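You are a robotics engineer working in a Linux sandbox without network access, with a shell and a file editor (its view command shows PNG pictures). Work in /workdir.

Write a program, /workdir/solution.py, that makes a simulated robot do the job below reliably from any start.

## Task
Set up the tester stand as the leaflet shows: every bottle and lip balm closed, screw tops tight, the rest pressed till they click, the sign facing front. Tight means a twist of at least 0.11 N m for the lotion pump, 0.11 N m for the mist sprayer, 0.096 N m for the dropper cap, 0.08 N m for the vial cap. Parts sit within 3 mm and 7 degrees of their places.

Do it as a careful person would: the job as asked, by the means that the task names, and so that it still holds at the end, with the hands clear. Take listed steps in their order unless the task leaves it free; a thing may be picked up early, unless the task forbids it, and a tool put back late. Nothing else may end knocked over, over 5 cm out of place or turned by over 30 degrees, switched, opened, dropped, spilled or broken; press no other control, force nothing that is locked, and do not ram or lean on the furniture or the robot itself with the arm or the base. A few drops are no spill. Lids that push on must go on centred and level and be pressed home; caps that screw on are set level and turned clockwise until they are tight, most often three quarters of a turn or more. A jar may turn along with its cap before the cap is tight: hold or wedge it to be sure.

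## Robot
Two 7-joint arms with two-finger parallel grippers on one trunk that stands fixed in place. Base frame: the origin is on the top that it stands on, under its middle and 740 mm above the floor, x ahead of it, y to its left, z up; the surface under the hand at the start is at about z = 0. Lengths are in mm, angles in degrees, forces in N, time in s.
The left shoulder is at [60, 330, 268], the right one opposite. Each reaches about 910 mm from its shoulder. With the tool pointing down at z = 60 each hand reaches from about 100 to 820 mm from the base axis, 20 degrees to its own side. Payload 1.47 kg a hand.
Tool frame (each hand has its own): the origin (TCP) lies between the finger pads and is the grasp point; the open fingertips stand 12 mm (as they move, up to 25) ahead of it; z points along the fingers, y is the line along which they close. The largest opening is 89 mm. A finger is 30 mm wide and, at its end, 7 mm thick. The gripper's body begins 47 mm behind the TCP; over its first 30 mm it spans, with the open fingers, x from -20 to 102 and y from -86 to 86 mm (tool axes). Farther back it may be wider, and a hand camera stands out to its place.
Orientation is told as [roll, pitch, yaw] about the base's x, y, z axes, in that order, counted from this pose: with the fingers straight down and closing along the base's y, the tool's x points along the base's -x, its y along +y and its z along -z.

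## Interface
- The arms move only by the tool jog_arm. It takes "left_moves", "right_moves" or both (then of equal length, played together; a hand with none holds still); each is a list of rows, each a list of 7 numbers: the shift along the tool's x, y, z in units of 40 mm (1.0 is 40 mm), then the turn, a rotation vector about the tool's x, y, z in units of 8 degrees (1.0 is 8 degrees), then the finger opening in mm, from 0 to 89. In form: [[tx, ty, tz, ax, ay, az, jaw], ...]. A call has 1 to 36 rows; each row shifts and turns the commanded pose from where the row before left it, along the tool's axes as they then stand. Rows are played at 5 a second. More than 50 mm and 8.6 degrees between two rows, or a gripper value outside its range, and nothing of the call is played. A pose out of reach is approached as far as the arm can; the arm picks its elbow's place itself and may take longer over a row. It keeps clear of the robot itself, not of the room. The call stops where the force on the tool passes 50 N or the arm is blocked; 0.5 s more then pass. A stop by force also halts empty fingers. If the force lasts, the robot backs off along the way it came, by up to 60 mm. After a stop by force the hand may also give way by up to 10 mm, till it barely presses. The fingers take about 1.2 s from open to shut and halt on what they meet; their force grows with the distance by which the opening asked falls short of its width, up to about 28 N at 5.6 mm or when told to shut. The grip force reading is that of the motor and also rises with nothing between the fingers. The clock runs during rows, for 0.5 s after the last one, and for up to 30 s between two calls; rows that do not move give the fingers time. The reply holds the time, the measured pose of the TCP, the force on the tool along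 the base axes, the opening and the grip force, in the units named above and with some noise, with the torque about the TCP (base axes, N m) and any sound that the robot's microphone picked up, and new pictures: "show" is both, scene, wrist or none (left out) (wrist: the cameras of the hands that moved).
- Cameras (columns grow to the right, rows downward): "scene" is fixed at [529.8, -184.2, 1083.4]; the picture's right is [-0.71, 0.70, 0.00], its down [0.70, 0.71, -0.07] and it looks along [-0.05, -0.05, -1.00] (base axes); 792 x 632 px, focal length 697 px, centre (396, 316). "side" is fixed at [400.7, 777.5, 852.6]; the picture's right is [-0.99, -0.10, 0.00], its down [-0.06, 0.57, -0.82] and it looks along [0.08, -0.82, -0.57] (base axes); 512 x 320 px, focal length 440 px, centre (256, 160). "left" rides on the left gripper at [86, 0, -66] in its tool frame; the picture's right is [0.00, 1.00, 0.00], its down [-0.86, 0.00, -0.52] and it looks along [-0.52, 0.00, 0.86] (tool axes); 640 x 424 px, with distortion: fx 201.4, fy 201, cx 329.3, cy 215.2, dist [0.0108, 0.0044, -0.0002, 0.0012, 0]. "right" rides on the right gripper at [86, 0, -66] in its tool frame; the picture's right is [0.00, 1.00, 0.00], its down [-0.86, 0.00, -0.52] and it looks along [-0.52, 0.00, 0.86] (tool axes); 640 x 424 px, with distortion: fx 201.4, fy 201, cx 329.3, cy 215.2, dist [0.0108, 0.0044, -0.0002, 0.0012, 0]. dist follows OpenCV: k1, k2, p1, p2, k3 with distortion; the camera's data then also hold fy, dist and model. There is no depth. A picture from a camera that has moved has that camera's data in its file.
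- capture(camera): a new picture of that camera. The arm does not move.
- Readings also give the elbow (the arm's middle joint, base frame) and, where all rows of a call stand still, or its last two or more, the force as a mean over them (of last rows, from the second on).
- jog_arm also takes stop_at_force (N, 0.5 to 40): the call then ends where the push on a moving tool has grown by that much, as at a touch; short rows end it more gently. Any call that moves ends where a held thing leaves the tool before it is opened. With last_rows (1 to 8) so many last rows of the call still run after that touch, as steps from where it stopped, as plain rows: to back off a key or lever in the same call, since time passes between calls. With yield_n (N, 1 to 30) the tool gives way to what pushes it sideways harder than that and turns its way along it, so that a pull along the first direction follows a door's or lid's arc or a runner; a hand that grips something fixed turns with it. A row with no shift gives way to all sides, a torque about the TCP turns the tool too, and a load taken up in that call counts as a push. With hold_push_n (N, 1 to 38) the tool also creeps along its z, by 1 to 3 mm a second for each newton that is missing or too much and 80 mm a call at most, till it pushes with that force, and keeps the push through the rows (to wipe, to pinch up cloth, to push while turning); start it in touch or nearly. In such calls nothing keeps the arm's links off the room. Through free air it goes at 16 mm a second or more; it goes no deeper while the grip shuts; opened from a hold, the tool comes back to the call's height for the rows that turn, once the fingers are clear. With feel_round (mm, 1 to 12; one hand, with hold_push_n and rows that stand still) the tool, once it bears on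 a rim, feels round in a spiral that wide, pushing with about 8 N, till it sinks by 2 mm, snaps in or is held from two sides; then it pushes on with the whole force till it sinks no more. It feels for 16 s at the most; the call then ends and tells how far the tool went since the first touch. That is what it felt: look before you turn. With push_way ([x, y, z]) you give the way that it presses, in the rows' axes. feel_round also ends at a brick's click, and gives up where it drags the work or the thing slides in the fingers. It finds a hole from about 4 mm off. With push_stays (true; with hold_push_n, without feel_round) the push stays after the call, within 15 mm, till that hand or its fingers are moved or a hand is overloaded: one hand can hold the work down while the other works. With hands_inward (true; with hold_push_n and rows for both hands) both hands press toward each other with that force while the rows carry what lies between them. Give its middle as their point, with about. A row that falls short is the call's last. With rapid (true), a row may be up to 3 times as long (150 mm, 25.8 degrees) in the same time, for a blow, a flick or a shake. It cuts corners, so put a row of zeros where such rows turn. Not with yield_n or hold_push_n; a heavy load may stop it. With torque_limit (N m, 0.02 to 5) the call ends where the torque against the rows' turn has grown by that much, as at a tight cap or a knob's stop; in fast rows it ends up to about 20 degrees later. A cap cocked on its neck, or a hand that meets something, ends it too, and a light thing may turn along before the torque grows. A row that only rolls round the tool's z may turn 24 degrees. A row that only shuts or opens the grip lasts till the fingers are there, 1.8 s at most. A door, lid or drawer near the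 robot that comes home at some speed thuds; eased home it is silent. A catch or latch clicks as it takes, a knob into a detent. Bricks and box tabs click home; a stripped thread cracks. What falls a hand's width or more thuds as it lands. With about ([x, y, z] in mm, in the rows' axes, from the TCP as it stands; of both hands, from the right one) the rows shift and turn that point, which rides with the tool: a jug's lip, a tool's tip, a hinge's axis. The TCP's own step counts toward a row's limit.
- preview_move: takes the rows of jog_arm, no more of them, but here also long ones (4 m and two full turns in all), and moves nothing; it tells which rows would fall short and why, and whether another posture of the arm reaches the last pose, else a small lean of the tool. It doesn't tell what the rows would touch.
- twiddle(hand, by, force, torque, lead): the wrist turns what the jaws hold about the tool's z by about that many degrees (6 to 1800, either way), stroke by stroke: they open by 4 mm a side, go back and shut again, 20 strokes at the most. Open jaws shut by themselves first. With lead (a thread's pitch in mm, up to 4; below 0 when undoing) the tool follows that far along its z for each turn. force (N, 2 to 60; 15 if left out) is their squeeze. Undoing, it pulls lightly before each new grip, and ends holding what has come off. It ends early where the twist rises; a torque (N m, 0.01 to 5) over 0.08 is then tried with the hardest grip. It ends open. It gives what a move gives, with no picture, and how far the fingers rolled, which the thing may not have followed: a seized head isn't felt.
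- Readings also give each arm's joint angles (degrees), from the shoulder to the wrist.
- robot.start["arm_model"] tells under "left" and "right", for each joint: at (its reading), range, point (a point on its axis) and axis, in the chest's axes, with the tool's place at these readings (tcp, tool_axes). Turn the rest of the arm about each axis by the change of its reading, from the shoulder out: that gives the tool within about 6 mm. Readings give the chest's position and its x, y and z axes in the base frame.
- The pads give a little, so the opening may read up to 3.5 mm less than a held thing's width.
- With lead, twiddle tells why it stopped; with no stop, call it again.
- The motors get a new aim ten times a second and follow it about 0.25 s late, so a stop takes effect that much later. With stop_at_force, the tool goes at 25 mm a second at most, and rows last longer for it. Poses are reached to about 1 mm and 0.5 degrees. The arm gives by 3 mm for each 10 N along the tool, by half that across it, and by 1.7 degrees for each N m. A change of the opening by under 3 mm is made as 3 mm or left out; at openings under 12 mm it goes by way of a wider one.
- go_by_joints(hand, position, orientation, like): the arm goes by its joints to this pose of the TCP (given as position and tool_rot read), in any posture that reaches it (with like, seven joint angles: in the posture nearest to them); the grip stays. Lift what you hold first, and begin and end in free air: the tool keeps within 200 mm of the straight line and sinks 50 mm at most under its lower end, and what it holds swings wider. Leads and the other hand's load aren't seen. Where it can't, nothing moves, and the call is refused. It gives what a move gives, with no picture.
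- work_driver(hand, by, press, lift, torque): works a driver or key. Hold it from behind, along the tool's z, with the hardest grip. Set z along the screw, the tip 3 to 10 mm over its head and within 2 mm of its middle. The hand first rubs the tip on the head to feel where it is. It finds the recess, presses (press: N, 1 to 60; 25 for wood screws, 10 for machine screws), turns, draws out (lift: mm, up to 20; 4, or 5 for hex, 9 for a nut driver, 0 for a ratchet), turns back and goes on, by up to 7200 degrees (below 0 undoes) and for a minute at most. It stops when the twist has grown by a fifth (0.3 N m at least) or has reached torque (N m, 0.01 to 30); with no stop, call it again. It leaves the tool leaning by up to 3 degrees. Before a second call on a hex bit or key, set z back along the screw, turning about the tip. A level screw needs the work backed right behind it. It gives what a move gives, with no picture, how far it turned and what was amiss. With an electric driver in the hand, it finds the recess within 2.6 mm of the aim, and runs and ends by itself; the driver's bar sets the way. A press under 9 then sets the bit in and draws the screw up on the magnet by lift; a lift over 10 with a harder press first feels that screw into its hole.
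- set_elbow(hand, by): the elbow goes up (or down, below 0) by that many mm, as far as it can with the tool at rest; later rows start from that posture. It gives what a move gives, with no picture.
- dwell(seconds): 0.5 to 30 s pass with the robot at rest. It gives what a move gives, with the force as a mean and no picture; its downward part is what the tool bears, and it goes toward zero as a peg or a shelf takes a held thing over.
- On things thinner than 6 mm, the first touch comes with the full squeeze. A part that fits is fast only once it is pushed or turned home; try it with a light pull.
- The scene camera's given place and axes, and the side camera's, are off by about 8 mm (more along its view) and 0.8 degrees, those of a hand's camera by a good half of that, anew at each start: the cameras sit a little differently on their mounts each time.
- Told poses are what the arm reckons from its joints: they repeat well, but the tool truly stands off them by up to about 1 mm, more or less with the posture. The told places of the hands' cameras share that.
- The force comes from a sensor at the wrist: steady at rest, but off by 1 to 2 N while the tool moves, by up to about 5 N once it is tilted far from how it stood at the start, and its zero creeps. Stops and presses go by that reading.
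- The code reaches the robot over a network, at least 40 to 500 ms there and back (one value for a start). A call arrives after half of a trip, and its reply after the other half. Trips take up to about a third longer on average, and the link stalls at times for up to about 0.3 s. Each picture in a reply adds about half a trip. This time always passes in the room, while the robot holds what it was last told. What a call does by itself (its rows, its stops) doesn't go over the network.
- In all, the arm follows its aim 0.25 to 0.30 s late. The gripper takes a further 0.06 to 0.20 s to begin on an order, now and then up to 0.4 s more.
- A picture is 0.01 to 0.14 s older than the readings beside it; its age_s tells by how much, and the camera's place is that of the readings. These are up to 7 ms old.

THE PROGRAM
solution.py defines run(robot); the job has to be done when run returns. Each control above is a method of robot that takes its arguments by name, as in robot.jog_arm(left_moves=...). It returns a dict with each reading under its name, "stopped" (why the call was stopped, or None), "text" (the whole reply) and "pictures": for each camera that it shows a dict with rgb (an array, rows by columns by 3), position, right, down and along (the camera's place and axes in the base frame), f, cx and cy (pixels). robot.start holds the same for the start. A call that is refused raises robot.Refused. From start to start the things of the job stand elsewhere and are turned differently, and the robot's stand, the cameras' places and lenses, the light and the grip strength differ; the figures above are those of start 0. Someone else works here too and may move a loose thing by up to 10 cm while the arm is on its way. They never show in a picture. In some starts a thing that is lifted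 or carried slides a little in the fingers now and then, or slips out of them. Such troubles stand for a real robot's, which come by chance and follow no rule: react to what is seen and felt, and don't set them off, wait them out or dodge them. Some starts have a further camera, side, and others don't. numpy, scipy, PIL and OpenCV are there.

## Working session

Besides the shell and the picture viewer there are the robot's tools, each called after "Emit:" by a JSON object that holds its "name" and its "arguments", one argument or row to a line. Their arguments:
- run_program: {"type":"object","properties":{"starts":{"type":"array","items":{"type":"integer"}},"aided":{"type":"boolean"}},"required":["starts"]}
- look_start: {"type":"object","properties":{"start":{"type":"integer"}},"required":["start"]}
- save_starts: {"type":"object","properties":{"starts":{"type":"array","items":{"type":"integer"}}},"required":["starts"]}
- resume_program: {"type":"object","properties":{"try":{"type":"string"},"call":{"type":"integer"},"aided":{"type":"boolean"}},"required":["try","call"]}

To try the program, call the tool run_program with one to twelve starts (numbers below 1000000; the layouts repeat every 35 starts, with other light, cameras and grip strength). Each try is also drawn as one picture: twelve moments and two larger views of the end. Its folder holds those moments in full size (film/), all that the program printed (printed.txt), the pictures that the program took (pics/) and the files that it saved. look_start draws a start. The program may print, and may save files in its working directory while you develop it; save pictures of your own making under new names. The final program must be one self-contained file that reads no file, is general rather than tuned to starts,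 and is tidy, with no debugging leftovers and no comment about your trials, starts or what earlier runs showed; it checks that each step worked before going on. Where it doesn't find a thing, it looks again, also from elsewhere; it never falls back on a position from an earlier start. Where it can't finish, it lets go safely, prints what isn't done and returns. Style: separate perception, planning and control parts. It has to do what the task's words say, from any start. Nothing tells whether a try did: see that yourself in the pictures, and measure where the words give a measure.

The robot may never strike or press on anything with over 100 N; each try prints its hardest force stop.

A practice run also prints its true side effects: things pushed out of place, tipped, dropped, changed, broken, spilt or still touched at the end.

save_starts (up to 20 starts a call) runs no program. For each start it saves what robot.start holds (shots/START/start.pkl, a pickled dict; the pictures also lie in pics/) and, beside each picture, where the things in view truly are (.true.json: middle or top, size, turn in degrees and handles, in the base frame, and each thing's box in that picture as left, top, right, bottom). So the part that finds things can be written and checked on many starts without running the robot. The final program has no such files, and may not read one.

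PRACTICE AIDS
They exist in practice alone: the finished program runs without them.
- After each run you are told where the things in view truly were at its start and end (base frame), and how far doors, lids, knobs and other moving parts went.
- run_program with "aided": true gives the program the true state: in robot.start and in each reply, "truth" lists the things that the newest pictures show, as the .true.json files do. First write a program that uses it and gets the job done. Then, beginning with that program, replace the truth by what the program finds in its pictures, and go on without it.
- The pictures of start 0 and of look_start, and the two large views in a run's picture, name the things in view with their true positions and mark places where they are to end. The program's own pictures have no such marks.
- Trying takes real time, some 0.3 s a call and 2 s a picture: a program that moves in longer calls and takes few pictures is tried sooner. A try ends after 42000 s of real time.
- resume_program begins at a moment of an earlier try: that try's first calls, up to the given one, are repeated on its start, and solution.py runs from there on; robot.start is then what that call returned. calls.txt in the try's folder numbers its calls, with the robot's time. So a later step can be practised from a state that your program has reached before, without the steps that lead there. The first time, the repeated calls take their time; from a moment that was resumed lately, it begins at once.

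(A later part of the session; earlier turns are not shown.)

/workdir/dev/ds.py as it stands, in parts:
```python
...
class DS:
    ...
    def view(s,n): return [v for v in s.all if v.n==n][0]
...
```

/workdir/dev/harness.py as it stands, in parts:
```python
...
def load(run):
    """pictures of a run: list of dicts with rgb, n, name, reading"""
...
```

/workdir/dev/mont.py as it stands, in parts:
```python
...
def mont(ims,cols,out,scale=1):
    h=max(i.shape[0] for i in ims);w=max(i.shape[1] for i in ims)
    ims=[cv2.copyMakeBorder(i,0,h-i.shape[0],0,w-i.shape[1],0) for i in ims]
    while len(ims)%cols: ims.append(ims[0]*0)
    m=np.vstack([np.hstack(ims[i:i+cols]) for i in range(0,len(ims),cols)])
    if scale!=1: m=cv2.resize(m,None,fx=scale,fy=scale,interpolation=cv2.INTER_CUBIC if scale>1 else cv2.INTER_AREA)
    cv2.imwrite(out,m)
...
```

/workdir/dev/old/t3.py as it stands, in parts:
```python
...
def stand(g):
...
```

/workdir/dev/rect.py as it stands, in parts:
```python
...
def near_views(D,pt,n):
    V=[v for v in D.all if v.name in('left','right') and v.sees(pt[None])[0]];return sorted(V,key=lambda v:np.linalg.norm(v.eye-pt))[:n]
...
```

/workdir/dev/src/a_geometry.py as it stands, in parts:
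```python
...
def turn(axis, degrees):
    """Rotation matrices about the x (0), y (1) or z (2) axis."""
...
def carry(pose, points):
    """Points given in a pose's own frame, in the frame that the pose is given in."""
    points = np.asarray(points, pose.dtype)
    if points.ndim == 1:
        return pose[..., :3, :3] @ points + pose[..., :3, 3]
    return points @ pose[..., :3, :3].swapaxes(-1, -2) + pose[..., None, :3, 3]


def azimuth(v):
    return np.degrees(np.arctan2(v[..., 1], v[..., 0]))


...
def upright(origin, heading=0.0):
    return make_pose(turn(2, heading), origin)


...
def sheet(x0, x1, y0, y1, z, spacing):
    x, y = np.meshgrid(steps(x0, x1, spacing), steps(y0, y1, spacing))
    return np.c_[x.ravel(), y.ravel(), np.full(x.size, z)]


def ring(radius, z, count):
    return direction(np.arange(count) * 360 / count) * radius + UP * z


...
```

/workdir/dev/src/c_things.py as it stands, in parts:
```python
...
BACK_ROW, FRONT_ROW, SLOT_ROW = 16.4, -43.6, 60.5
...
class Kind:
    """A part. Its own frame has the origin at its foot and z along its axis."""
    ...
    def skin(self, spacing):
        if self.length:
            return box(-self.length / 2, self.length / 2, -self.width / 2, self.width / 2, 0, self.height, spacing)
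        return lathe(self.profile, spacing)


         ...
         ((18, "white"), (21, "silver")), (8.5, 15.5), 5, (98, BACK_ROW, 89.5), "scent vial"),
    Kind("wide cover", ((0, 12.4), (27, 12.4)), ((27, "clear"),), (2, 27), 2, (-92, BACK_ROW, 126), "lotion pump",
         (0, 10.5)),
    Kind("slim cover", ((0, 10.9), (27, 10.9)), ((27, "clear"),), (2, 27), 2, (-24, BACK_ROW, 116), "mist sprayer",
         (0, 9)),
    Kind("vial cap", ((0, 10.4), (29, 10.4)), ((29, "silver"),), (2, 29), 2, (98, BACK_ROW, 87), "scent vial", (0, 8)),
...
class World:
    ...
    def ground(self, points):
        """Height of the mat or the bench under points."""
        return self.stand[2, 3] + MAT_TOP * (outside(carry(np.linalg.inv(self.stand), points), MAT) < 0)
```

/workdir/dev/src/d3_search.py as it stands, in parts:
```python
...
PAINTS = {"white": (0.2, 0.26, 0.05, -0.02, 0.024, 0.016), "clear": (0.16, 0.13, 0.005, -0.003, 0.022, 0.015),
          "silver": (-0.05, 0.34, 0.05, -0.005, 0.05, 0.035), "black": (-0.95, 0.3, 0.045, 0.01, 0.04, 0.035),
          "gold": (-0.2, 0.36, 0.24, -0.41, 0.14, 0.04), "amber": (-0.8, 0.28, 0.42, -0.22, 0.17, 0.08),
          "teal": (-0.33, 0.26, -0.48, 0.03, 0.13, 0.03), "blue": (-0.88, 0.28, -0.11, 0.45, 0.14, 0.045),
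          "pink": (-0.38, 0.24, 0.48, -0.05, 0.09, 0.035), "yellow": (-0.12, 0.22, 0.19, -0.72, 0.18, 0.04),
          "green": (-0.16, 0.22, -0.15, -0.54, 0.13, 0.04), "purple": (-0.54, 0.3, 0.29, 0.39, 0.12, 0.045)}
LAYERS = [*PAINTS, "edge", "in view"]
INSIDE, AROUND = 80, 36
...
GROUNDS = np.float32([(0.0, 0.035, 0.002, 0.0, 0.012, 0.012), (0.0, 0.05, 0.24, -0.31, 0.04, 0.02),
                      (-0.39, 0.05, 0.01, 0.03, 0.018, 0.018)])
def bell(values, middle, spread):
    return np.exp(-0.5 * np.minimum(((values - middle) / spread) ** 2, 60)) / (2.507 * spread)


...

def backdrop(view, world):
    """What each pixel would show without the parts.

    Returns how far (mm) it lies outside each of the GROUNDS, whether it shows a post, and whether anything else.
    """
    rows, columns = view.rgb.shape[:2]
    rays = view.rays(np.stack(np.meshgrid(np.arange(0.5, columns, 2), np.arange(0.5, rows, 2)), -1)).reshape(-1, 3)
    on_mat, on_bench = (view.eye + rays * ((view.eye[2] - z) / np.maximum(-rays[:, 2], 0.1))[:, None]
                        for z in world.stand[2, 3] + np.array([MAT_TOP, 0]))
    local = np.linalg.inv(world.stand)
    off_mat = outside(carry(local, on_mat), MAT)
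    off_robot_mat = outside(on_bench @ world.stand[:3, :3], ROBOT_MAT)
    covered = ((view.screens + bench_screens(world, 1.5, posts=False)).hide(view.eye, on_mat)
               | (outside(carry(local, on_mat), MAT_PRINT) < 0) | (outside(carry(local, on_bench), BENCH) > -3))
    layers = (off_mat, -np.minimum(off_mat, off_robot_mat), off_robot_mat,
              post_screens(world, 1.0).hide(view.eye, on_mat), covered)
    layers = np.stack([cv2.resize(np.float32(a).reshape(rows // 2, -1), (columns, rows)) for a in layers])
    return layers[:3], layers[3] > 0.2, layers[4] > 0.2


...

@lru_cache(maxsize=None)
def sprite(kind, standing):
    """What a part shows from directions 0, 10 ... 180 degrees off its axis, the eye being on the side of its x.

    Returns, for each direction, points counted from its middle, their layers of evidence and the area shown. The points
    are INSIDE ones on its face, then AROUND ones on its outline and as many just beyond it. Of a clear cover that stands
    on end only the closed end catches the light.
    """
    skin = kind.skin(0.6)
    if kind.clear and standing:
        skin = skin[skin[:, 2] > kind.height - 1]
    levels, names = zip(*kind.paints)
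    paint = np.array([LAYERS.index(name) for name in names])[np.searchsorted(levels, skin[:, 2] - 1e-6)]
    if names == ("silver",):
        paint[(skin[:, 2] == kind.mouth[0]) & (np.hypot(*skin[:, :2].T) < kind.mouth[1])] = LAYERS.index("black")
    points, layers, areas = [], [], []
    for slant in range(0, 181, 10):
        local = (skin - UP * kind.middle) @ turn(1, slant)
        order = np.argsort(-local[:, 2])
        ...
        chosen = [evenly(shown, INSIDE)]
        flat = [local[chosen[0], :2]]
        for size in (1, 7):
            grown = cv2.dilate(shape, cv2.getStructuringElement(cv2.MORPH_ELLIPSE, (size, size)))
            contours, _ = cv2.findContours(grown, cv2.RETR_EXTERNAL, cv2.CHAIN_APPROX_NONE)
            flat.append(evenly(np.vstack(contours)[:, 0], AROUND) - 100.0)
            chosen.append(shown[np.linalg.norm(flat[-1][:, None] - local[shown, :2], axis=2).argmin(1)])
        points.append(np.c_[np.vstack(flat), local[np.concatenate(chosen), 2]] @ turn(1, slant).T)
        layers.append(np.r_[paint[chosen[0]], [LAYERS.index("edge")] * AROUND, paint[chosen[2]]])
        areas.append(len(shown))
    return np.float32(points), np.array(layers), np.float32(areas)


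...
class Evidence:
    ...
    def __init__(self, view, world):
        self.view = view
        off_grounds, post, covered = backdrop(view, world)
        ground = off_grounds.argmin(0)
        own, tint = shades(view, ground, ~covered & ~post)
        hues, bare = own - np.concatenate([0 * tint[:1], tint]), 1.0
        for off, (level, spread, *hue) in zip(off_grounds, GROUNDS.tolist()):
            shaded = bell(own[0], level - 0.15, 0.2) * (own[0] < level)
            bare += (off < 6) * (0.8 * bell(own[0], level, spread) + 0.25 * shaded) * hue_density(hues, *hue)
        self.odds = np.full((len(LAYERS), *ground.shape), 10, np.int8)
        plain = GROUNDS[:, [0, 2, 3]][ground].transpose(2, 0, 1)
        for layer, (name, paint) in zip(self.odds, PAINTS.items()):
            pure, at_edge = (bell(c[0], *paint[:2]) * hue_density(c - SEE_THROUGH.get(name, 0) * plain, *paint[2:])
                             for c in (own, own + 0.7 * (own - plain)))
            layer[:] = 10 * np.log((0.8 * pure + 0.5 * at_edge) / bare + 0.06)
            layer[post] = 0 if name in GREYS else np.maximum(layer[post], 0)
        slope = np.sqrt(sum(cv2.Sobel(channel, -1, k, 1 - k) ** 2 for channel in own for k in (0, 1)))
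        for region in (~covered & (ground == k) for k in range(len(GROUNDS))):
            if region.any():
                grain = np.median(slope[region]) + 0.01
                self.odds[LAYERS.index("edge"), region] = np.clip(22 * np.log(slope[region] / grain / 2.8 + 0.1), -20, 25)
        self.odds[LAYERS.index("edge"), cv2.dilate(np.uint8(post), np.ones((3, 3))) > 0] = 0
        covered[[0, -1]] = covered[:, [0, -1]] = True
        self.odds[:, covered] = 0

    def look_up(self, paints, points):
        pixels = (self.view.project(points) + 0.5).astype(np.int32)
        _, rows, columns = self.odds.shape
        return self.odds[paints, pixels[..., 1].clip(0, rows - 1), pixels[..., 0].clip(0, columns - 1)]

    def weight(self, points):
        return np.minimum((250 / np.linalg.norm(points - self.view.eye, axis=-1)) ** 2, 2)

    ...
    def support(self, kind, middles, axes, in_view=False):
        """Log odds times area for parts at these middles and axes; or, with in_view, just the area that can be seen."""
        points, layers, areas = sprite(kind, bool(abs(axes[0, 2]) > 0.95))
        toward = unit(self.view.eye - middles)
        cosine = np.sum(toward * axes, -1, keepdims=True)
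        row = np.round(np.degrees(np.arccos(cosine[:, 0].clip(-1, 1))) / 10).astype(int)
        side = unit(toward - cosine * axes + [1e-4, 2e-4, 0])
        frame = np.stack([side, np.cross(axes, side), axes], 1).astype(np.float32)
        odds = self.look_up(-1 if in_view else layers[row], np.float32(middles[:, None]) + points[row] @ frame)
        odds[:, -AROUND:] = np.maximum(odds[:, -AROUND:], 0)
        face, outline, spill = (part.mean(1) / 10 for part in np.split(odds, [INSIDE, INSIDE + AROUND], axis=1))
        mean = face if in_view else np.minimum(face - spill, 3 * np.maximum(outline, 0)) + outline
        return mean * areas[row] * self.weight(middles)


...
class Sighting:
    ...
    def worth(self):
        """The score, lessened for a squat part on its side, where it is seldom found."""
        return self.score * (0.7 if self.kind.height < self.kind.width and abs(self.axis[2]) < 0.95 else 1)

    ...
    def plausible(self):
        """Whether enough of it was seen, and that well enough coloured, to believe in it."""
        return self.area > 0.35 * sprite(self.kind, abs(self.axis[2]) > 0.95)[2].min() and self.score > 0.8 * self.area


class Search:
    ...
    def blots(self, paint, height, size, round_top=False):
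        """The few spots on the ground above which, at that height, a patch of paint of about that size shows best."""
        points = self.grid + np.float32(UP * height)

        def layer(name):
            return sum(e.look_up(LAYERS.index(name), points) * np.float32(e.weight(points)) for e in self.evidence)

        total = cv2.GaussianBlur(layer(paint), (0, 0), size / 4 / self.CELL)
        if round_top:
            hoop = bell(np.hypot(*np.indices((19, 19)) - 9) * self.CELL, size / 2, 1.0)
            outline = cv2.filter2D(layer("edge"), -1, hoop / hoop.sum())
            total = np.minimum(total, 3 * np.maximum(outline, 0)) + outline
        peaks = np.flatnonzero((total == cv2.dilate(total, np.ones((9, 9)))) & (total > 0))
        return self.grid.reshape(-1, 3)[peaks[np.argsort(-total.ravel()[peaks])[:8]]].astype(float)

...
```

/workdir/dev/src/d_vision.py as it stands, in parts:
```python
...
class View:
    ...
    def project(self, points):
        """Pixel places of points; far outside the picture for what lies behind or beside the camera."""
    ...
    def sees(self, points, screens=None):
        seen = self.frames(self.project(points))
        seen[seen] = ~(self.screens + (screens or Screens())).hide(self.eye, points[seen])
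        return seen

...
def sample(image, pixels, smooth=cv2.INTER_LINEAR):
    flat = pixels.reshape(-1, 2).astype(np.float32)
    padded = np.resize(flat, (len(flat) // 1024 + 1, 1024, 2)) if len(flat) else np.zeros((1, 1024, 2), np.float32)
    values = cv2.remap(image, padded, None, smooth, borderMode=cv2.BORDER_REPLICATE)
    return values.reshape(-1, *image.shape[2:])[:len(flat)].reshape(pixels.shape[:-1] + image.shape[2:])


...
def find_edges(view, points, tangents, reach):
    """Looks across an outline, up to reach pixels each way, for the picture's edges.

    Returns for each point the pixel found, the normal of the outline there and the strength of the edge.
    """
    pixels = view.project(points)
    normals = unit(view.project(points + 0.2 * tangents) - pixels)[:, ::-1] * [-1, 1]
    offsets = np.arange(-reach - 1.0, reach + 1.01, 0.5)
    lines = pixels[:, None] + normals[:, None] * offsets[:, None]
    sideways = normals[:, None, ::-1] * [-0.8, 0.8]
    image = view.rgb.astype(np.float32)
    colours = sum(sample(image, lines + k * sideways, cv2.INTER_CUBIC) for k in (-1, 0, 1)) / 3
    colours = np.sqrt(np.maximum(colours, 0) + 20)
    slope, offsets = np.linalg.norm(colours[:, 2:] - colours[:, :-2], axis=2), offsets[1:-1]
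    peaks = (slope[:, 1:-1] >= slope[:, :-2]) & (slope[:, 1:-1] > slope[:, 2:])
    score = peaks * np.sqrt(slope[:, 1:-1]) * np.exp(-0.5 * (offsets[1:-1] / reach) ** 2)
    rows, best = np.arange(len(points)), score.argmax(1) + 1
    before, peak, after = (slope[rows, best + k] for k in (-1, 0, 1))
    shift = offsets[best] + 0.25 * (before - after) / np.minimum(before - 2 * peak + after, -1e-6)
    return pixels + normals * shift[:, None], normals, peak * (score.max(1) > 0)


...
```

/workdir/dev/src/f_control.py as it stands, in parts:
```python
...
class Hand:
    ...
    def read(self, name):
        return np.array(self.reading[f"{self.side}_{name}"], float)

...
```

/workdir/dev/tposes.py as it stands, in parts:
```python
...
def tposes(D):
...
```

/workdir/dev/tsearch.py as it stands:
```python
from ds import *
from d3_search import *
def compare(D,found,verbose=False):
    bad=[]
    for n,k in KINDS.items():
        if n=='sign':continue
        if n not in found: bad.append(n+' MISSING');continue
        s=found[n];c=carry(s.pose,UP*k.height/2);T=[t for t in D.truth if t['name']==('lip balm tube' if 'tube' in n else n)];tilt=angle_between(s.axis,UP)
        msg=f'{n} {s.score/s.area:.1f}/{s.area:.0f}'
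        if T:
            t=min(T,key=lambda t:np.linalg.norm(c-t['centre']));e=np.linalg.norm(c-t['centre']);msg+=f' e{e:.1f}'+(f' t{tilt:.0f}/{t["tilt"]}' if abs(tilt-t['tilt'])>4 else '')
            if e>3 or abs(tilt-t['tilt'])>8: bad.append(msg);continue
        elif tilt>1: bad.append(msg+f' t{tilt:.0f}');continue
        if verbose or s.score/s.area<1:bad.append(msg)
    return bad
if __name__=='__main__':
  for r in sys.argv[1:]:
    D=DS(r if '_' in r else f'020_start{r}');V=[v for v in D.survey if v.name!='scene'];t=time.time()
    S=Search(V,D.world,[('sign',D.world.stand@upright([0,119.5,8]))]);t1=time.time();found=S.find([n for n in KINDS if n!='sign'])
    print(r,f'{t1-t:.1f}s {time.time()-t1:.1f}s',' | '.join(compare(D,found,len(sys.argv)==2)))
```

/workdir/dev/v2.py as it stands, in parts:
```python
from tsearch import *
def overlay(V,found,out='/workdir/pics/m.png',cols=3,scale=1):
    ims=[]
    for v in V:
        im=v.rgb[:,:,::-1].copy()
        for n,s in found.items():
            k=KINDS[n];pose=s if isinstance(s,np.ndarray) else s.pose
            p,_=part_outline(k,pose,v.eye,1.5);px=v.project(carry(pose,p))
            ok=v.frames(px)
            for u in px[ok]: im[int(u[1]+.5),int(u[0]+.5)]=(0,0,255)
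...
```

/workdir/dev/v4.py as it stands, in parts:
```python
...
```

View /workdir/pics/m.png

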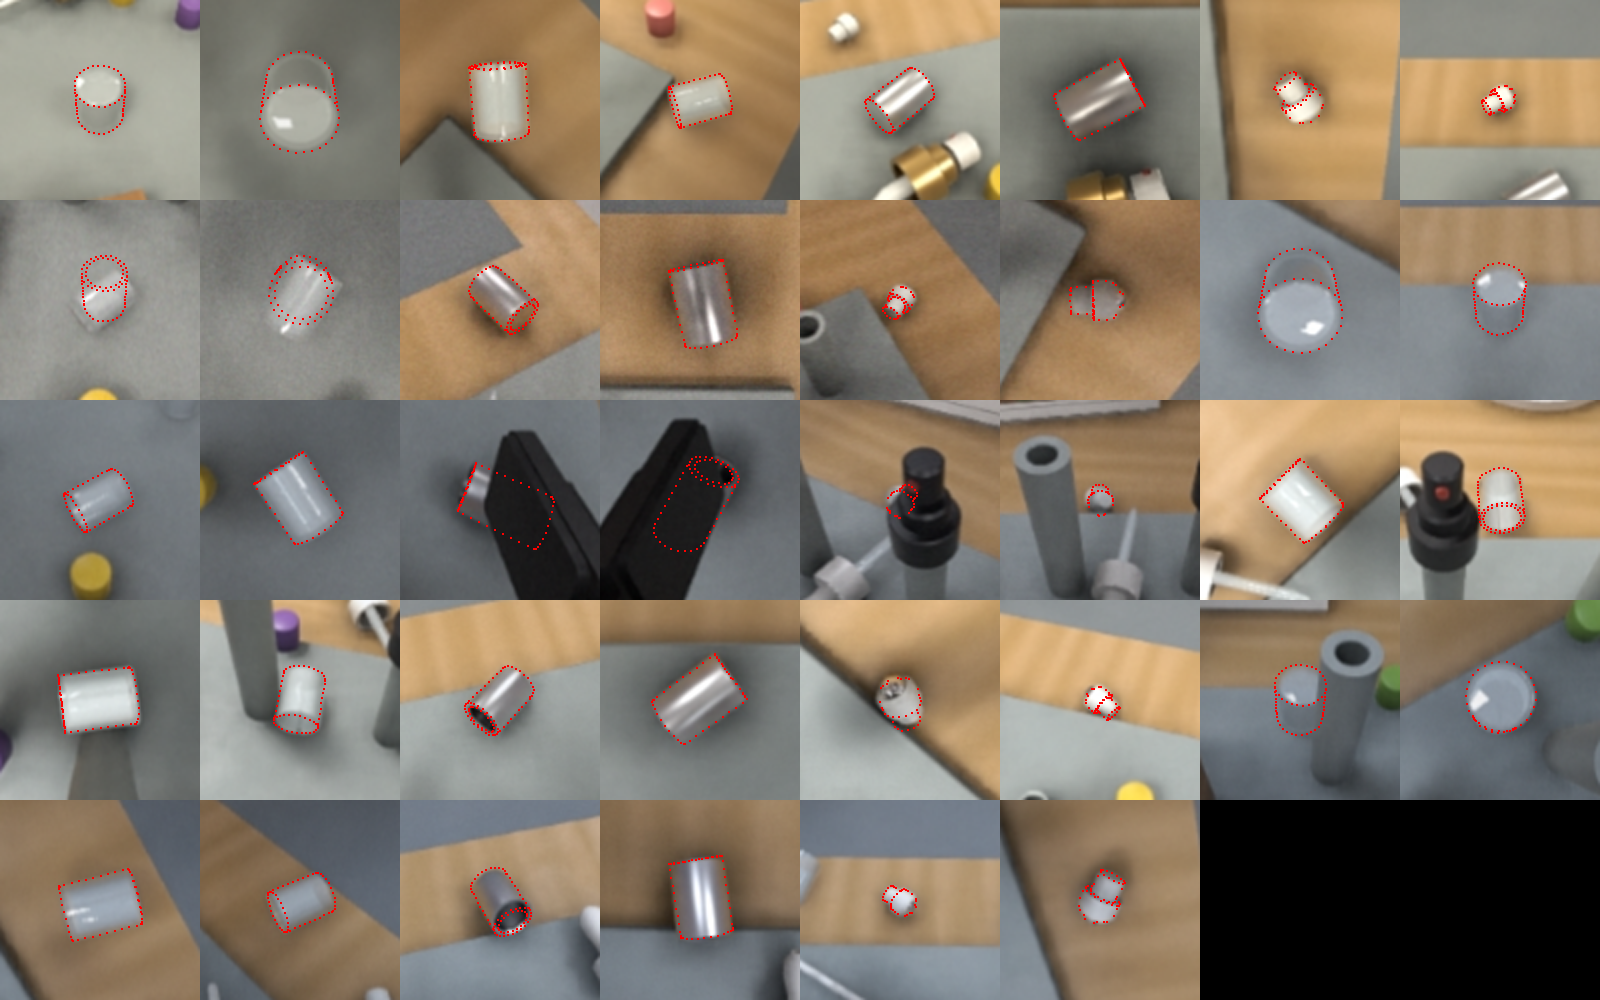

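```bash
cd /workdir/dev; python - <<'E'
s=open('src/d3_search.py').read()
s=s.replace('''LAYERS = [*PAINTS, "edge", "in view"]''','''SLANTS = 6                                       # directions of edges that are told apart
LAYERS = [*PAINTS, *["edge"] * SLANTS, "in view"]
EDGE = LAYERS.index("edge")''')
a=s.index('        slope = np.sqrt(sum(cv2.Sobel');b=s.index('        covered[[0, -1]] = covered')
s=s[:a]+'''        for slant, layer in enumerate(self.odds[EDGE:-1]):
            step = np.sqrt(sum(cv2.filter2D(channel, -1, edge_filter(slant)) ** 2 for channel in own))
            grain = [np.median(step[::4, ::4][(ground == k)[::4, ::4]]) if np.any(ground[::4, ::4] == k) else 0
                     for k in range(len(GROUNDS))]
            layer[:] = np.clip(20 * np.log(step / (2.4 * np.float32(grain)[ground] + 0.012) + 0.1), -15, 25)
        self.odds[EDGE:-1, cv2.dilate(np.uint8(post), np.ones((3, 3))) > 0] = 0
'''+s[b:]
s=s.replace('''def backdrop(view, world):''','''@lru_cache(maxsize=None)
def edge_filter(slant):
    """Gives the height of a sharp step that runs in one of the SLANTS directions, and nothing for an even slope."""
    lengthwise, across = np.tensordot(turn(2, -180 * slant / SLANTS)[:2, :2], np.indices((17, 17))[::-1] - 8, 1)
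    narrow, wide = (across * bell(across, 0, width) * bell(lengthwise, 0, 2.0) for width in (1.0, 2.8))
    kernel = narrow / np.sum(narrow * across) - wide / np.sum(wide * across)
    return np.float32(kernel / np.sum(kernel * np.clip(across / 2.5, -0.5, 0.5)))


def backdrop(view, world):''')
a=s.index('    def look_up');b=s.index('    def weight')
s=s[:a]+'''    def look_up(self, layers, pixels):
        _, rows, columns = self.odds.shape
        pixels = (pixels + 0.5).astype(np.int32)
        return self.odds[layers, pixels[..., 1].clip(0, rows - 1), pixels[..., 0].clip(0, columns - 1)]

'''+s[b:]
s=s.replace('''        odds = self.look_up(-1 if in_view else layers[row], np.float32(middles[:, None]) + points[row] @ frame)
''','''        pixels, layers = self.view.project(np.float32(middles[:, None]) + points[row] @ frame), layers[row]
        rim = pixels[:, INSIDE:-AROUND]
        slants = azimuth(np.roll(rim, 1, 1) - np.roll(rim, -1, 1)) * SLANTS / 180
        layers[:, INSIDE:-AROUND] += np.round(slants).astype(int) % SLANTS
        odds = self.look_up(-1 if in_view else layers, pixels)
''')
s=s.replace('''[LAYERS.index("edge")] * AROUND''','''[EDGE] * AROUND''')
a=s.index('        def layer(name):');b=s.index('        peaks = np.flatnonzero')
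s=s[:a]+'''        face = outline = 0
        for evidence in self.evidence:
            pixels, weight = evidence.view.project(points), np.float32(evidence.weight(points))
            face += weight * evidence.look_up(LAYERS.index(paint), pixels)
            if round_top:
                outline += weight * np.max([evidence.look_up(EDGE + k, pixels) for k in range(SLANTS)], 0)
        total = cv2.GaussianBlur(face, (0, 0), size / 4 / self.CELL)
        if round_top:
            hoop = bell(np.hypot(*np.indices((19, 19)) - 9) * self.CELL, size / 2, 1.0)
            outline = cv2.filter2D(outline, -1, hoop / hoop.sum())
            total = np.minimum(0.5 * total, np.maximum(outline, 0)) + outline
'''+s[b:]
s=s.replace("peaks = np.flatnonzero((total == cv2.dilate(total, np.ones((9, 9)))) & (total > 0))","peaks = np.flatnonzero((total == cv2.dilate(total, np.ones((9, 9)))) & (total != 0))")
s=s.replace('''        mean = face if in_view else np.minimum(face - spill, 3 * np.maximum(outline, 0)) + outline
''','''        colour, doubt = face - spill, np.maximum(face - spill - 2 * np.maximum(outline, 0), 0)
        mean = face if in_view else colour - 0.7 * doubt + 1.3 * outline
''')
open('src/d3_search.py','w').write(s)
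E
python tsearch.py 0 2 12 20 21;python tclose.py "wide cover,slim cover,vial cap,roller insert" 2 20 21
```

```text
0 2.7s 8.1s serum bottle 4.1/2566 e4.9 | roller insert 6.3/933 e3.1 | slim cover 5.2/2432 e4.2 t82/90
2 3.0s 5.9s serum bottle 3.3/2370 e3.4 | wide cover 2.7/962 e3.9 | vial cap 4.4/1541 e4.8
12 2.6s 6.1s roller insert 6.3/930 e1.4 t111/131 | wide cover 1.7/3297 e93.0 t90/0 | slim cover 6.3/588 e93.1 t0/90
20 2.6s 6.1s lotion pump 4.5/3834 e5.5 | dropper cap 4.6/3473 e4.1 | roller insert 6.5/1197 e7.2 t90/71 | wide cover 4.3/2944 e7.7 | slim cover 3.6/3111 e3.7
21 2.6s 6.3s mist bottle 4.9/4980 e4.2 | serum bottle 3.9/2584 e4.0 | lotion pump 4.1/5844 e4.8 | dropper cap 6.0/1468 e5.5 | wide cover 3.5/2273 e238.4 t87/0 | slim cover 4.6/1304 e238.4 t0/90 | vial cap 3.2/1949 e4.7 | purple tube 4.8/961 e3.4
2 wide cover  | wide 2227 1.3 riv 0.00@0 t0>0/0 e[-1.3  2.7 -0.5] sh0.44 | slim 3608 2.8 riv 0.00@0 t0>0/0 e[-0.7  0.9 -0.5] sh0.56
2 slim cover  | slim 2898 1.2 riv 0.96@180 t84>86/90 e[-0.8  0.8 -1.3] sh0.81 | wide 1195 0.4 riv 0.96@180 t90>86/90 e[-1.2  1.   2.5] sh0.52
2 vial cap  | vial 10352 4.2 riv 0.99@180 t85>85/90 e[ 2.8  0.1 -0.1] sh0.77
2 roller insert  | roll 5235 6.3 riv 0.82@151 t97>95/90 e[ 2.7  0.5 -0.8] sh0.74
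20 wide cover  | wide 13937 5.6 riv 1.00@177 t90>92/90 e[ 0.8  1.8 -0.2] sh0.77 | slim 13800 6.1 riv 1.00@176 t90>92/90 e[0.3 2.5 1. ] sh0.71
20 slim cover  | slim 11274 4.4 riv 0.94@176 t112>111/90 e[ 0.1 -0.  -1.1] sh0.49 | wide 10436 3.8 riv 0.97@180 t90>90/90 e[0.3 1.7 2.5] sh0.57
20 vial cap  | vial 13403 5.4 riv 0.94@180 t90>91/90 e[ 0.3  1.  -0.9] sh0.79
20 roller insert  | roll 5360 6.3 riv 0.92@160 t90>81/71 e[ 2.   1.6 -0.9] sh0.55
21 wide cover  | wide 8661 3.3 riv 1.00@180 t90>90/0 e[-1.8  1.  -3.4] sh0.43 | slim 8206 3.3 riv 0.99@180 t87>89/0 e[-1.1 -0.  -1.9] sh0.47
21 slim cover  | slim 11946 5.1 riv 0.99@174 t90>90/90 e[ 0.3  1.4 -1. ] sh0.72 | wide 12043 4.4 riv 0.94@180 t96>93/90 e[ 1.3  1.7 -3.1] sh0.51
21 vial cap  | vial 11501 4.7 riv 0.98@176 t93>95/109 e[ 0.6  1.5 -4.7] sh0.66
21 roller insert  | roll 5847 6.9 riv 0.88@160 t90>87/90 e[ 1.   0.7 -2.2] sh0.70
```

```bash
cd /workdir/dev; python - <<'E'
s=open('src/d3_search.py').read()
s=s.replace('''            layer[:] = np.clip(20 * np.log(step / (2.4 * np.float32(grain)[ground] + 0.012) + 0.1), -15, 25)
''','''            crest = step / cv2.dilate(step + 1e-6, np.uint8(np.abs(edge_frame(slant)[0, 5:-5, 5:-5]) < 0.6))
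            layer[:] = np.clip(20 * np.log(step / (2.4 * np.float32(grain)[ground] + 0.012) + 0.1), -15, 25)
            layer[:] = np.minimum(layer, np.clip(90 * (crest - 0.62), -5, 25))
''')
s=s.replace('''@lru_cache(maxsize=None)
def edge_filter(slant):
    """Gives the height of a sharp step that runs in one of the SLANTS directions, and nothing for an even slope."""
    lengthwise, across = np.tensordot(turn(2, -180 * slant / SLANTS)[:2, :2], np.indices((17, 17))[::-1] - 8, 1)
''','''def edge_frame(slant):
    """For a small square of pixels, their distances along and across an edge in one of the SLANTS directions."""
    return np.tensordot(turn(2, -180 * slant / SLANTS)[:2, :2], np.indices((17, 17))[::-1] - 8, 1)


def edge_filter(slant):
    """Gives the height of a sharp step in that direction, and nothing for an even slope."""
    lengthwise, across = edge_frame(slant)
''')
open('src/d3_search.py','w').write(s)
s=open('src/d_vision.py').read()
s=s.replace("colours = sum(sample(image, lines + k * sideways, cv2.INTER_CUBIC) for k in (-1, 0, 1)) / 3","colours = sum(sample(image, lines + k * sideways, cv2.INTER_CUBIC) for k in (-2, -1, 0, 1, 2)) / 5")
open('src/d_vision.py','w').write(s)
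E
python tsearch.py 0 2 12 20 21;python tclose.py "wide cover,slim cover" 0 2 12 20 21
```

```text
0 2.5s 6.9s serum bottle 2.4/2587 e4.3 | wide cover 2.7/2699 e283.4 t90/0 | slim cover 6.1/886 e279.5 t0/90 | vial cap 2.0/2343 e3.1
2 2.5s 4.9s scent vial 2.8/953 e30.9 t88/0 | dropper cap 4.6/3360 e3.0 | roller insert 4.5/888 e1.6 t79/90 | wide cover 0.9/3820 e119.7 t96/0 | slim cover 3.9/770 e123.2 t0/90 | vial cap 3.1/1538 e4.1 t98/90
12 2.2s 4.8s serum bottle 2.3/2981 e3.0 | roller insert 4.0/942 e1.2 t90/131 | wide cover 1.2/3372 e92.7 t87/0 | slim cover 5.6/588 e93.1 t0/90 | vial cap 2.3/2106 e1.2 t100/90
20 2.3s 5.1s serum bottle 3.8/1709 e1.9 t99/90 | scent vial 2.1/1586 e4.2 | lotion pump 3.1/3783 e3.9 | dropper cap 2.9/3496 e5.3 | roller insert 3.3/1170 e4.9 t90/71 | wide cover 2.4/2944 e3.4 | slim cover 2.3/3091 e3.1 | vial cap 2.5/1745 e4.9 | pink tube 3.3/2051 e3.2
21 2.4s 5.1s mist bottle 2.7/4980 e4.2 | serum bottle 2.0/2583 e3.3 | dropper cap 3.8/1467 e5.3 t86/90 | roller insert 2.5/962 e3.8 t65/90 | slim cover 3.0/1909 e5.7 t84/90 | vial cap 1.4/1960 e6.0 t90/109 | purple tube 3.5/965 e4.3 t85/90 | yellow cap 1.8/1279 t90
0 wide cover  | wide 4076 2.5 riv 0.34@90 t0>0/0 e[-0.1 -0.2 -0.6] sh0.70 | slim 5730 4.5 riv 0.18@90 t0>0/0 e[-0.6 -1.7 -0.5] sh0.73
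0 slim cover  | slim 9796 3.9 riv 0.99@177 t93>90/90 e[-0.8 -0.1 -1.1] sh0.86 | wide 5743 2.1 riv 0.98@180 t109>111/90 e[ 1.1 -0.9 -1.2] sh0.43
2 wide cover  | wide 1279 0.8 riv 0.00@0 t0>0/0 e[ 0.9  0.  -0.5] sh0.45 | slim 2598 2.0 riv 0.00@0 t0>0/0 e[-0.6  0.9 -0.5] sh0.59
2 slim cover  | slim 2699 1.1 riv 0.94@177 t82>86/90 e[-0.8  0.8 -1.4] sh0.79 | wide 1615 0.6 riv 0.17@173 t96>98/90 e[0.8 2.  0.8] sh0.48
12 wide cover  | wide 5640 3.4 riv 0.77@101 t0>0/0 e[ 0.2  0.1 -0.5] sh0.49 | slim 5612 4.3 riv 0.63@90 t0>0/0 e[ 0.5 -0.7 -0.4] sh0.57
12 slim cover  | slim 12238 4.9 riv 0.99@180 t93>92/90 e[-0.8 -1.2 -0.4] sh0.81 | wide 9090 3.3 riv 0.95@180 t87>87/90 e[-2.3 -1.  -0.2] sh0.58
20 wide cover  | wide 11454 4.7 riv 0.88@176 t90>92/90 e[ 0.8  1.8 -0.3] sh0.75 | slim 10715 4.7 riv 0.98@177 t87>87/90 e[0.2 2.4 1.1] sh0.80
20 slim cover  | slim 10008 4.0 riv 0.99@180 t98>97/90 e[ 0.4  0.1 -1.9] sh0.77 | wide 6109 2.2 riv 0.93@174 t87>89/90 e[-0.   1.5  1.8] sh0.46
21 wide cover  | wide 6731 2.4 riv 0.94@180 t90>90/0 e[-1.4  0.5 -2.7] sh0.40 | slim 6023 2.6 riv 0.98@180 t90>92/0 e[-1.  -0.1 -2. ] sh0.48
21 slim cover  | slim 9985 4.3 riv 0.96@177 t93>93/90 e[1.7 1.7 0.4] sh0.65 | wide 6601 2.7 riv 1.00@180 t90>92/90 e[ 1.9  1.4 -2.2] sh0.35
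```

```bash
cd /workdir/dev; cat > v7.py <<'E'
from v4 import *
o=[]
for r in (0,2,12,21):
    D=DS(f'020_start{r}');T=tposes(D);p=T['wide cover'];c=carry(p,UP*27)
    for v in near_views(D,c,2):
        g=sheet(-20,20,-20,20,0,.2)+c;im=sample(v.rgb[:,:,1].astype(np.float32),v.project(g),cv2.INTER_CUBIC).reshape(201,201)
        m=np.median(im);im=np.dstack([np.clip((np.log(im/m))*450+128,0,255).astype(np.uint8)]*3)
        for rad in (12.4,):
            for q in ring(rad*5,0,40): im[int(q[1]+100.5),int(q[0]+100.5)]=(0,0,255)
        o.append(im)
mont(o,8,'/workdir/pics/m.png')
E
python v7.py
```

```text
Traceback (most recent call last):
  File "/workdir/dev/v7.py", line 5, in <module>
    for v in near_views(D,c,2):
             ^^^^^^^^^^
NameError: name 'near_views' is not defined
```

View /workdir/pics/m.png

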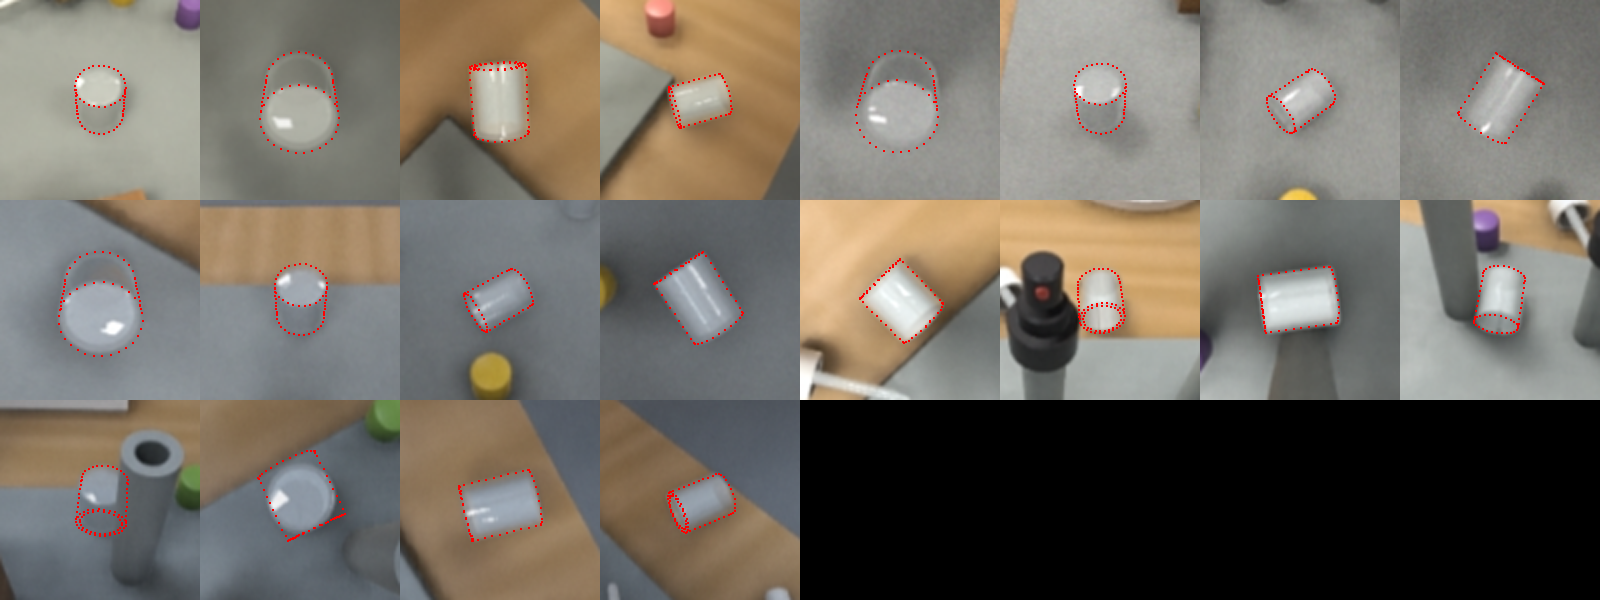

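```bash
cd /workdir/dev; sed -i '1a from rect import near_views' v7.py; python v7.py
```

```text
(no output)
```

View /workdir/pics/m.png

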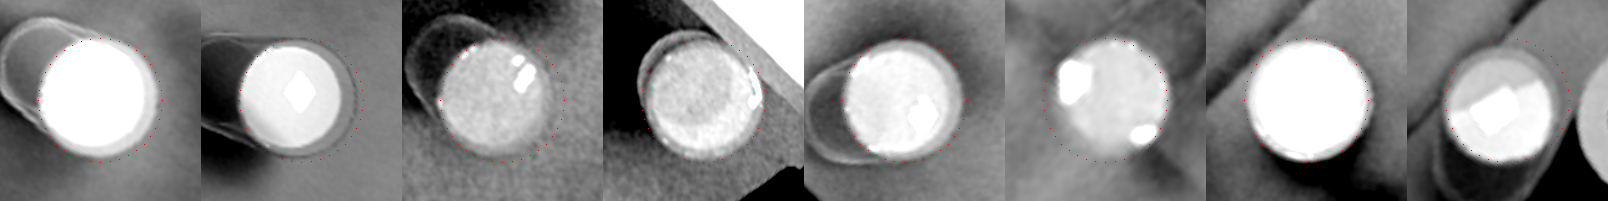

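```bash
cd /workdir/dev; python - <<'E'
s=open('src/d3_search.py').read()
s=s.replace('''        """The score, lessened for a squat part on its side, where it is seldom found."""
        return self.score * (0.7 if self.kind.height < self.kind.width and abs(self.axis[2]) < 0.95 else 1)''','''        """Its rank among rivals: by score and cleanness, and lower for a squat part on its side, which is rare."""
        rare = self.kind.height < self.kind.width and abs(self.axis[2]) < 0.95
        return self.score * abs(self.score) / max(self.area, 1) * (0.5 if rare else 1)''')
s=s.replace("skin = skin[skin[:, 2] > kind.height - 1]","skin = skin[skin[:, 2] > kind.height - 0.1]")
s=s.replace("self.score > 0.8 * self.area","self.score > 0.6 * self.area")
open('src/d3_search.py','w').write(s)
s=open('src/c_things.py').read()
s=s.replace('''    Kind("wide cover", ((0, 12.4), (27, 12.4)), ((27, "clear"),), (2, 27), 2, (-92, BACK_ROW, 126), "lotion pump",
         (0, 10.5)),
    Kind("slim cover", ((0, 10.9), (27, 10.9)), ((27, "clear"),), (2, 27), 2, (-24, BACK_ROW, 116), "mist sprayer",
         (0, 9)),''','''    Kind("wide cover", ((0, 12.3), (25, 12.3), (27, 11.4)), ((27, "clear"),), (2, 25), 2, (-92, BACK_ROW, 126),
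         "lotion pump"),
    Kind("slim cover", ((0, 10.8), (25, 10.8), (27, 9.9)), ((27, "clear"),), (2, 25), 2, (-24, BACK_ROW, 116),
         "mist sprayer"),''')
open('src/c_things.py','w').write(s)
E
python tsearch.py 0 2 12 20 21;python tclose.py "wide cover,slim cover" 0 2 12 20 21
```

```text
0 2.7s 7.4s serum bottle 2.4/2587 e4.3 | vial cap 2.0/2343 e3.1
2 2.7s 5.5s scent vial 2.8/953 e30.9 t88/0 | dropper cap 4.6/3360 e3.0 | roller insert 4.5/888 e1.6 t79/90 | slim cover 1.3/3449 e1.9 t82/90 | vial cap 3.1/1538 e4.1 t98/90
12 2.7s 5.7s serum bottle 2.3/2981 e3.0 | roller insert 4.0/942 e1.2 t90/131 | vial cap 2.3/2106 e1.2 t100/90
20 2.4s 5.3s serum bottle 3.8/1709 e1.9 t99/90 | scent vial 2.1/1586 e4.2 | lotion pump 3.1/3783 e3.9 | dropper cap 2.9/3496 e5.3 | roller insert 3.5/1050 e3.8 t0/71 | slim cover 2.0/3476 e4.4 | vial cap 2.5/1745 e4.9 | pink tube 3.3/2051 e3.2
21 2.5s 5.4s mist bottle 2.7/4980 e4.2 | serum bottle 2.0/2583 e3.3 | dropper cap 3.8/1467 e5.3 t86/90 | roller insert 2.5/962 e3.8 t65/90 | slim cover 3.0/1890 e4.1 t84/90 | vial cap 1.4/1960 e6.0 t90/109 | purple tube 3.5/965 e4.3 t85/90 | yellow cap 1.8/1279 t90
0 wide cover  | wide 7356 5.4 riv 0.02@90 t0>0/0 e[-0.5 -0.5 -0.4] sh0.85 | slim 3302 3.2 riv 0.61@90 t0>0/0 e[ 0.7 -1.8 -0.5] sh0.56
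0 slim cover  | slim 9866 4.1 riv 0.99@177 t90>90/90 e[-0.6 -0.  -0.8] sh0.88 | wide 8487 3.2 riv 1.00@180 t90>89/90 e[-0.7 -1.5 -0.9] sh0.67
2 wide cover  | wide 2082 1.5 riv 0.00@0 t0>0/0 e[-0.2  0.6 -0.7] sh0.61 | slim 2347 2.1 riv 0.00@0 t0>0/0 e[-1.5 -0.3 -0.5] sh0.55
2 slim cover  | slim 3125 1.3 riv 0.89@180 t93>94/90 e[-0.9  0.9 -0.9] sh0.73 | wide 2756 1.0 riv 0.87@180 t87>86/90 e[-0.6  2.2 -3.1] sh0.64
12 wide cover  | wide 6953 5.0 riv 0.65@76 t0>0/0 e[-0.4  0.1 -0.3] sh0.59 | slim 2884 2.7 riv 1.16@96 t0>0/0 e[ 0.8 -1.  -0.3] sh0.52
12 slim cover  | slim 10176 4.3 riv 0.97@175 t82>84/90 e[-0.8 -0.8  0.4] sh0.80 | wide 10819 4.0 riv 0.98@180 t87>87/90 e[-2.1 -0.9 -0.1] sh0.57
20 wide cover  | wide 11816 5.0 riv 1.01@174 t82>85/90 e[1.2 2.2 0.4] sh0.85 | slim 11005 5.0 riv 0.95@177 t87>89/90 e[-0.   3.   0.8] sh0.65
20 slim cover  | slim 10237 4.1 riv 0.96@174 t82>86/90 e[ 0.4  0.6 -0.8] sh0.83 | wide 7037 2.5 riv 0.94@176 t87>88/90 e[1.  1.6 1.9] sh0.54
21 wide cover  | wide 7297 5.2 riv 0.94@79 t0>0/0 e[ 0.3  0.6 -0.3] sh0.63 | slim 5530 2.3 riv 0.94@180 t79>80/0 e[-2.  -0.5 -2.6] sh0.51
21 slim cover  | slim 10649 4.4 riv 0.93@180 t90>87/90 e[1.6 1.6 1.1] sh0.64 | wide 7964 3.1 riv 0.90@176 t90>90/90 e[ 1.9  2.  -2.3] sh0.46
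```

```bash
cd /workdir; df -h . | tail -1; du -sh runs; python - <<'E'
import json,glob
print(sorted({(t['yaw'] if 'yaw' in t else t.get('turn'),t['tilt']) for f in glob.glob('shots/*/pics/*.true.json') for t in json.load(open(f))['things'] if t['name']=='header sign'}))
print(json.load(open('shots/0/pics/000_scene.true.json'))['things'][0])
E
cd dev; cat > v8.py <<'E'
from v4 import *
o=[]
for r in (0,12,21):
    D=DS(f'020_start{r}');p=D.world.stand@upright([0,119.5,8]);c=carry(p,UP*60)
    V=[v for v in D.all if v.name in('left','right') and v.sees(c[None])[0]]
    V.sort(key=lambda v:carry(D.inv,v.eye)[1])
    for v in (V[0],V[-1]):
        x,z=np.meshgrid(np.arange(-100,100,.8),np.arange(125,-10,-.8));im=sample(v.rgb[:,:,::-1].copy(),v.project(carry(p,np.stack([x,0*x,z],-1).reshape(-1,3)))).reshape(*x.shape,3);o.append(im)
        t=np.log(np.median(im[25:70,30:200].reshape(-1,3),0)+12.);print(carry(D.inv,v.eye),((t[2]-t[1])*100).round(),((t[0]-t[1])*100).round())
mont(o,6,'/workdir/pics/m.png')
E
python v8.py; grep -h "" ../runs/016_start0/out.txt | tail -22 | cut -c1-230
```

```text
/dev/vda        252G  2.0G   80G   3% /
349M	runs
[(135.0, 0)]
{'name': 'lotion bottle', 'centre': [591.0, -527.0, 53.0], 'size': [40.0, 40.0, 90.0], 'yaw': 135.0, 'tilt': 0, 'foot_top_z': [8.0, 98.0], 'box': [195, 220, 233, 254]}
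[197.3 -41.2 193.6] 26.0 -17.0
[ 25.4 219.7 363.6] 11.0 -17.0
[-27.4 -42.4 257.7] 25.0 -7.0
[162.4 210.7 408.9] 5.0 -4.0
[ 325.7 -131.2  433.4] 19.0 -4.0
[124.8 238.6 427.2] 3.0 -1.0
   lateral -0.4
#10 256s R jog5  p[529.5,-353.3,131.7] r[5,-4,-180] F[-1.8,-0.2,7.9] M[-0.020,0.050,0.010] w23.7 g28 
   lateral -1.4
#11 258s R jog5  p[530.1,-352.1,131.7] r[6,-5,180] F[-0.9,0.3,8.0] M[0.000,0.000,0.020] w23.7 g28 
   lateral -0.4
#12 260s R jog5  p[531.7,-351.0,131.7] r[6,-6,180] F[-1.6,0.0,7.7] M[-0.050,0.070,0.020] w23.7 g28 
   lateral -1.1
#13 261s R jog5  p[532.8,-350.4,131.8] r[7,-7,180] F[-1.2,-0.4,7.6] M[-0.040,0.040,0.020] w23.7 g28 
   lateral -1.1
#14 263s R jog5  p[534.0,-348.9,131.6] r[8,-7,180] F[-1.5,-0.7,8.1] M[-0.100,0.080,0.030] w23.7 g28 
   lateral -1.6
#15 264s R jog5  p[534.7,-348.3,131.6] r[9,-8,179] F[-1.8,-1.7,7.7] M[-0.090,0.000,0.010] w23.7 g28 
   lateral -2.5
#16 pic left
#17 266s R jog6 {'torque_limit': 0.2} p[534.8,-348.3,131.5] r[9,-7,176] F[-0.5,0.1,-0.4] M[-0.020,-0.040,0.020] w23.7 g27 STOP3 the torque grew by the amount asked
#18 pic left
   twist -0.011 lateral -0.3
#19 268s R dwell {'seconds': 1} p[534.9,-348.2,131.5] r[9,-7,176] F[-0.4,0.1,-0.5] M[-0.030,0.000,0.010] w23.7 g28 
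#20 269s R jog2  p[522.0,-360.9,134.8] r[-0,0,176] F[0.7,0.1,-1.4] M[-0.030,-0.020,0.000] w23.7 g28 
#21 270s R jog1  p[521.9,-361.4,135.0] r[-0,0,176] F[-0.2,0.3,-0.3] M[-0.050,-0.020,0.010] w35.6 g0 
#22 271s R jog2  p[522.0,-360.7,194.7] r[-0,0,176] F[0.0,0.1,-0.5] M[-0.020,0.000,-0.010] w0.0 g13 
#23 pic left
```

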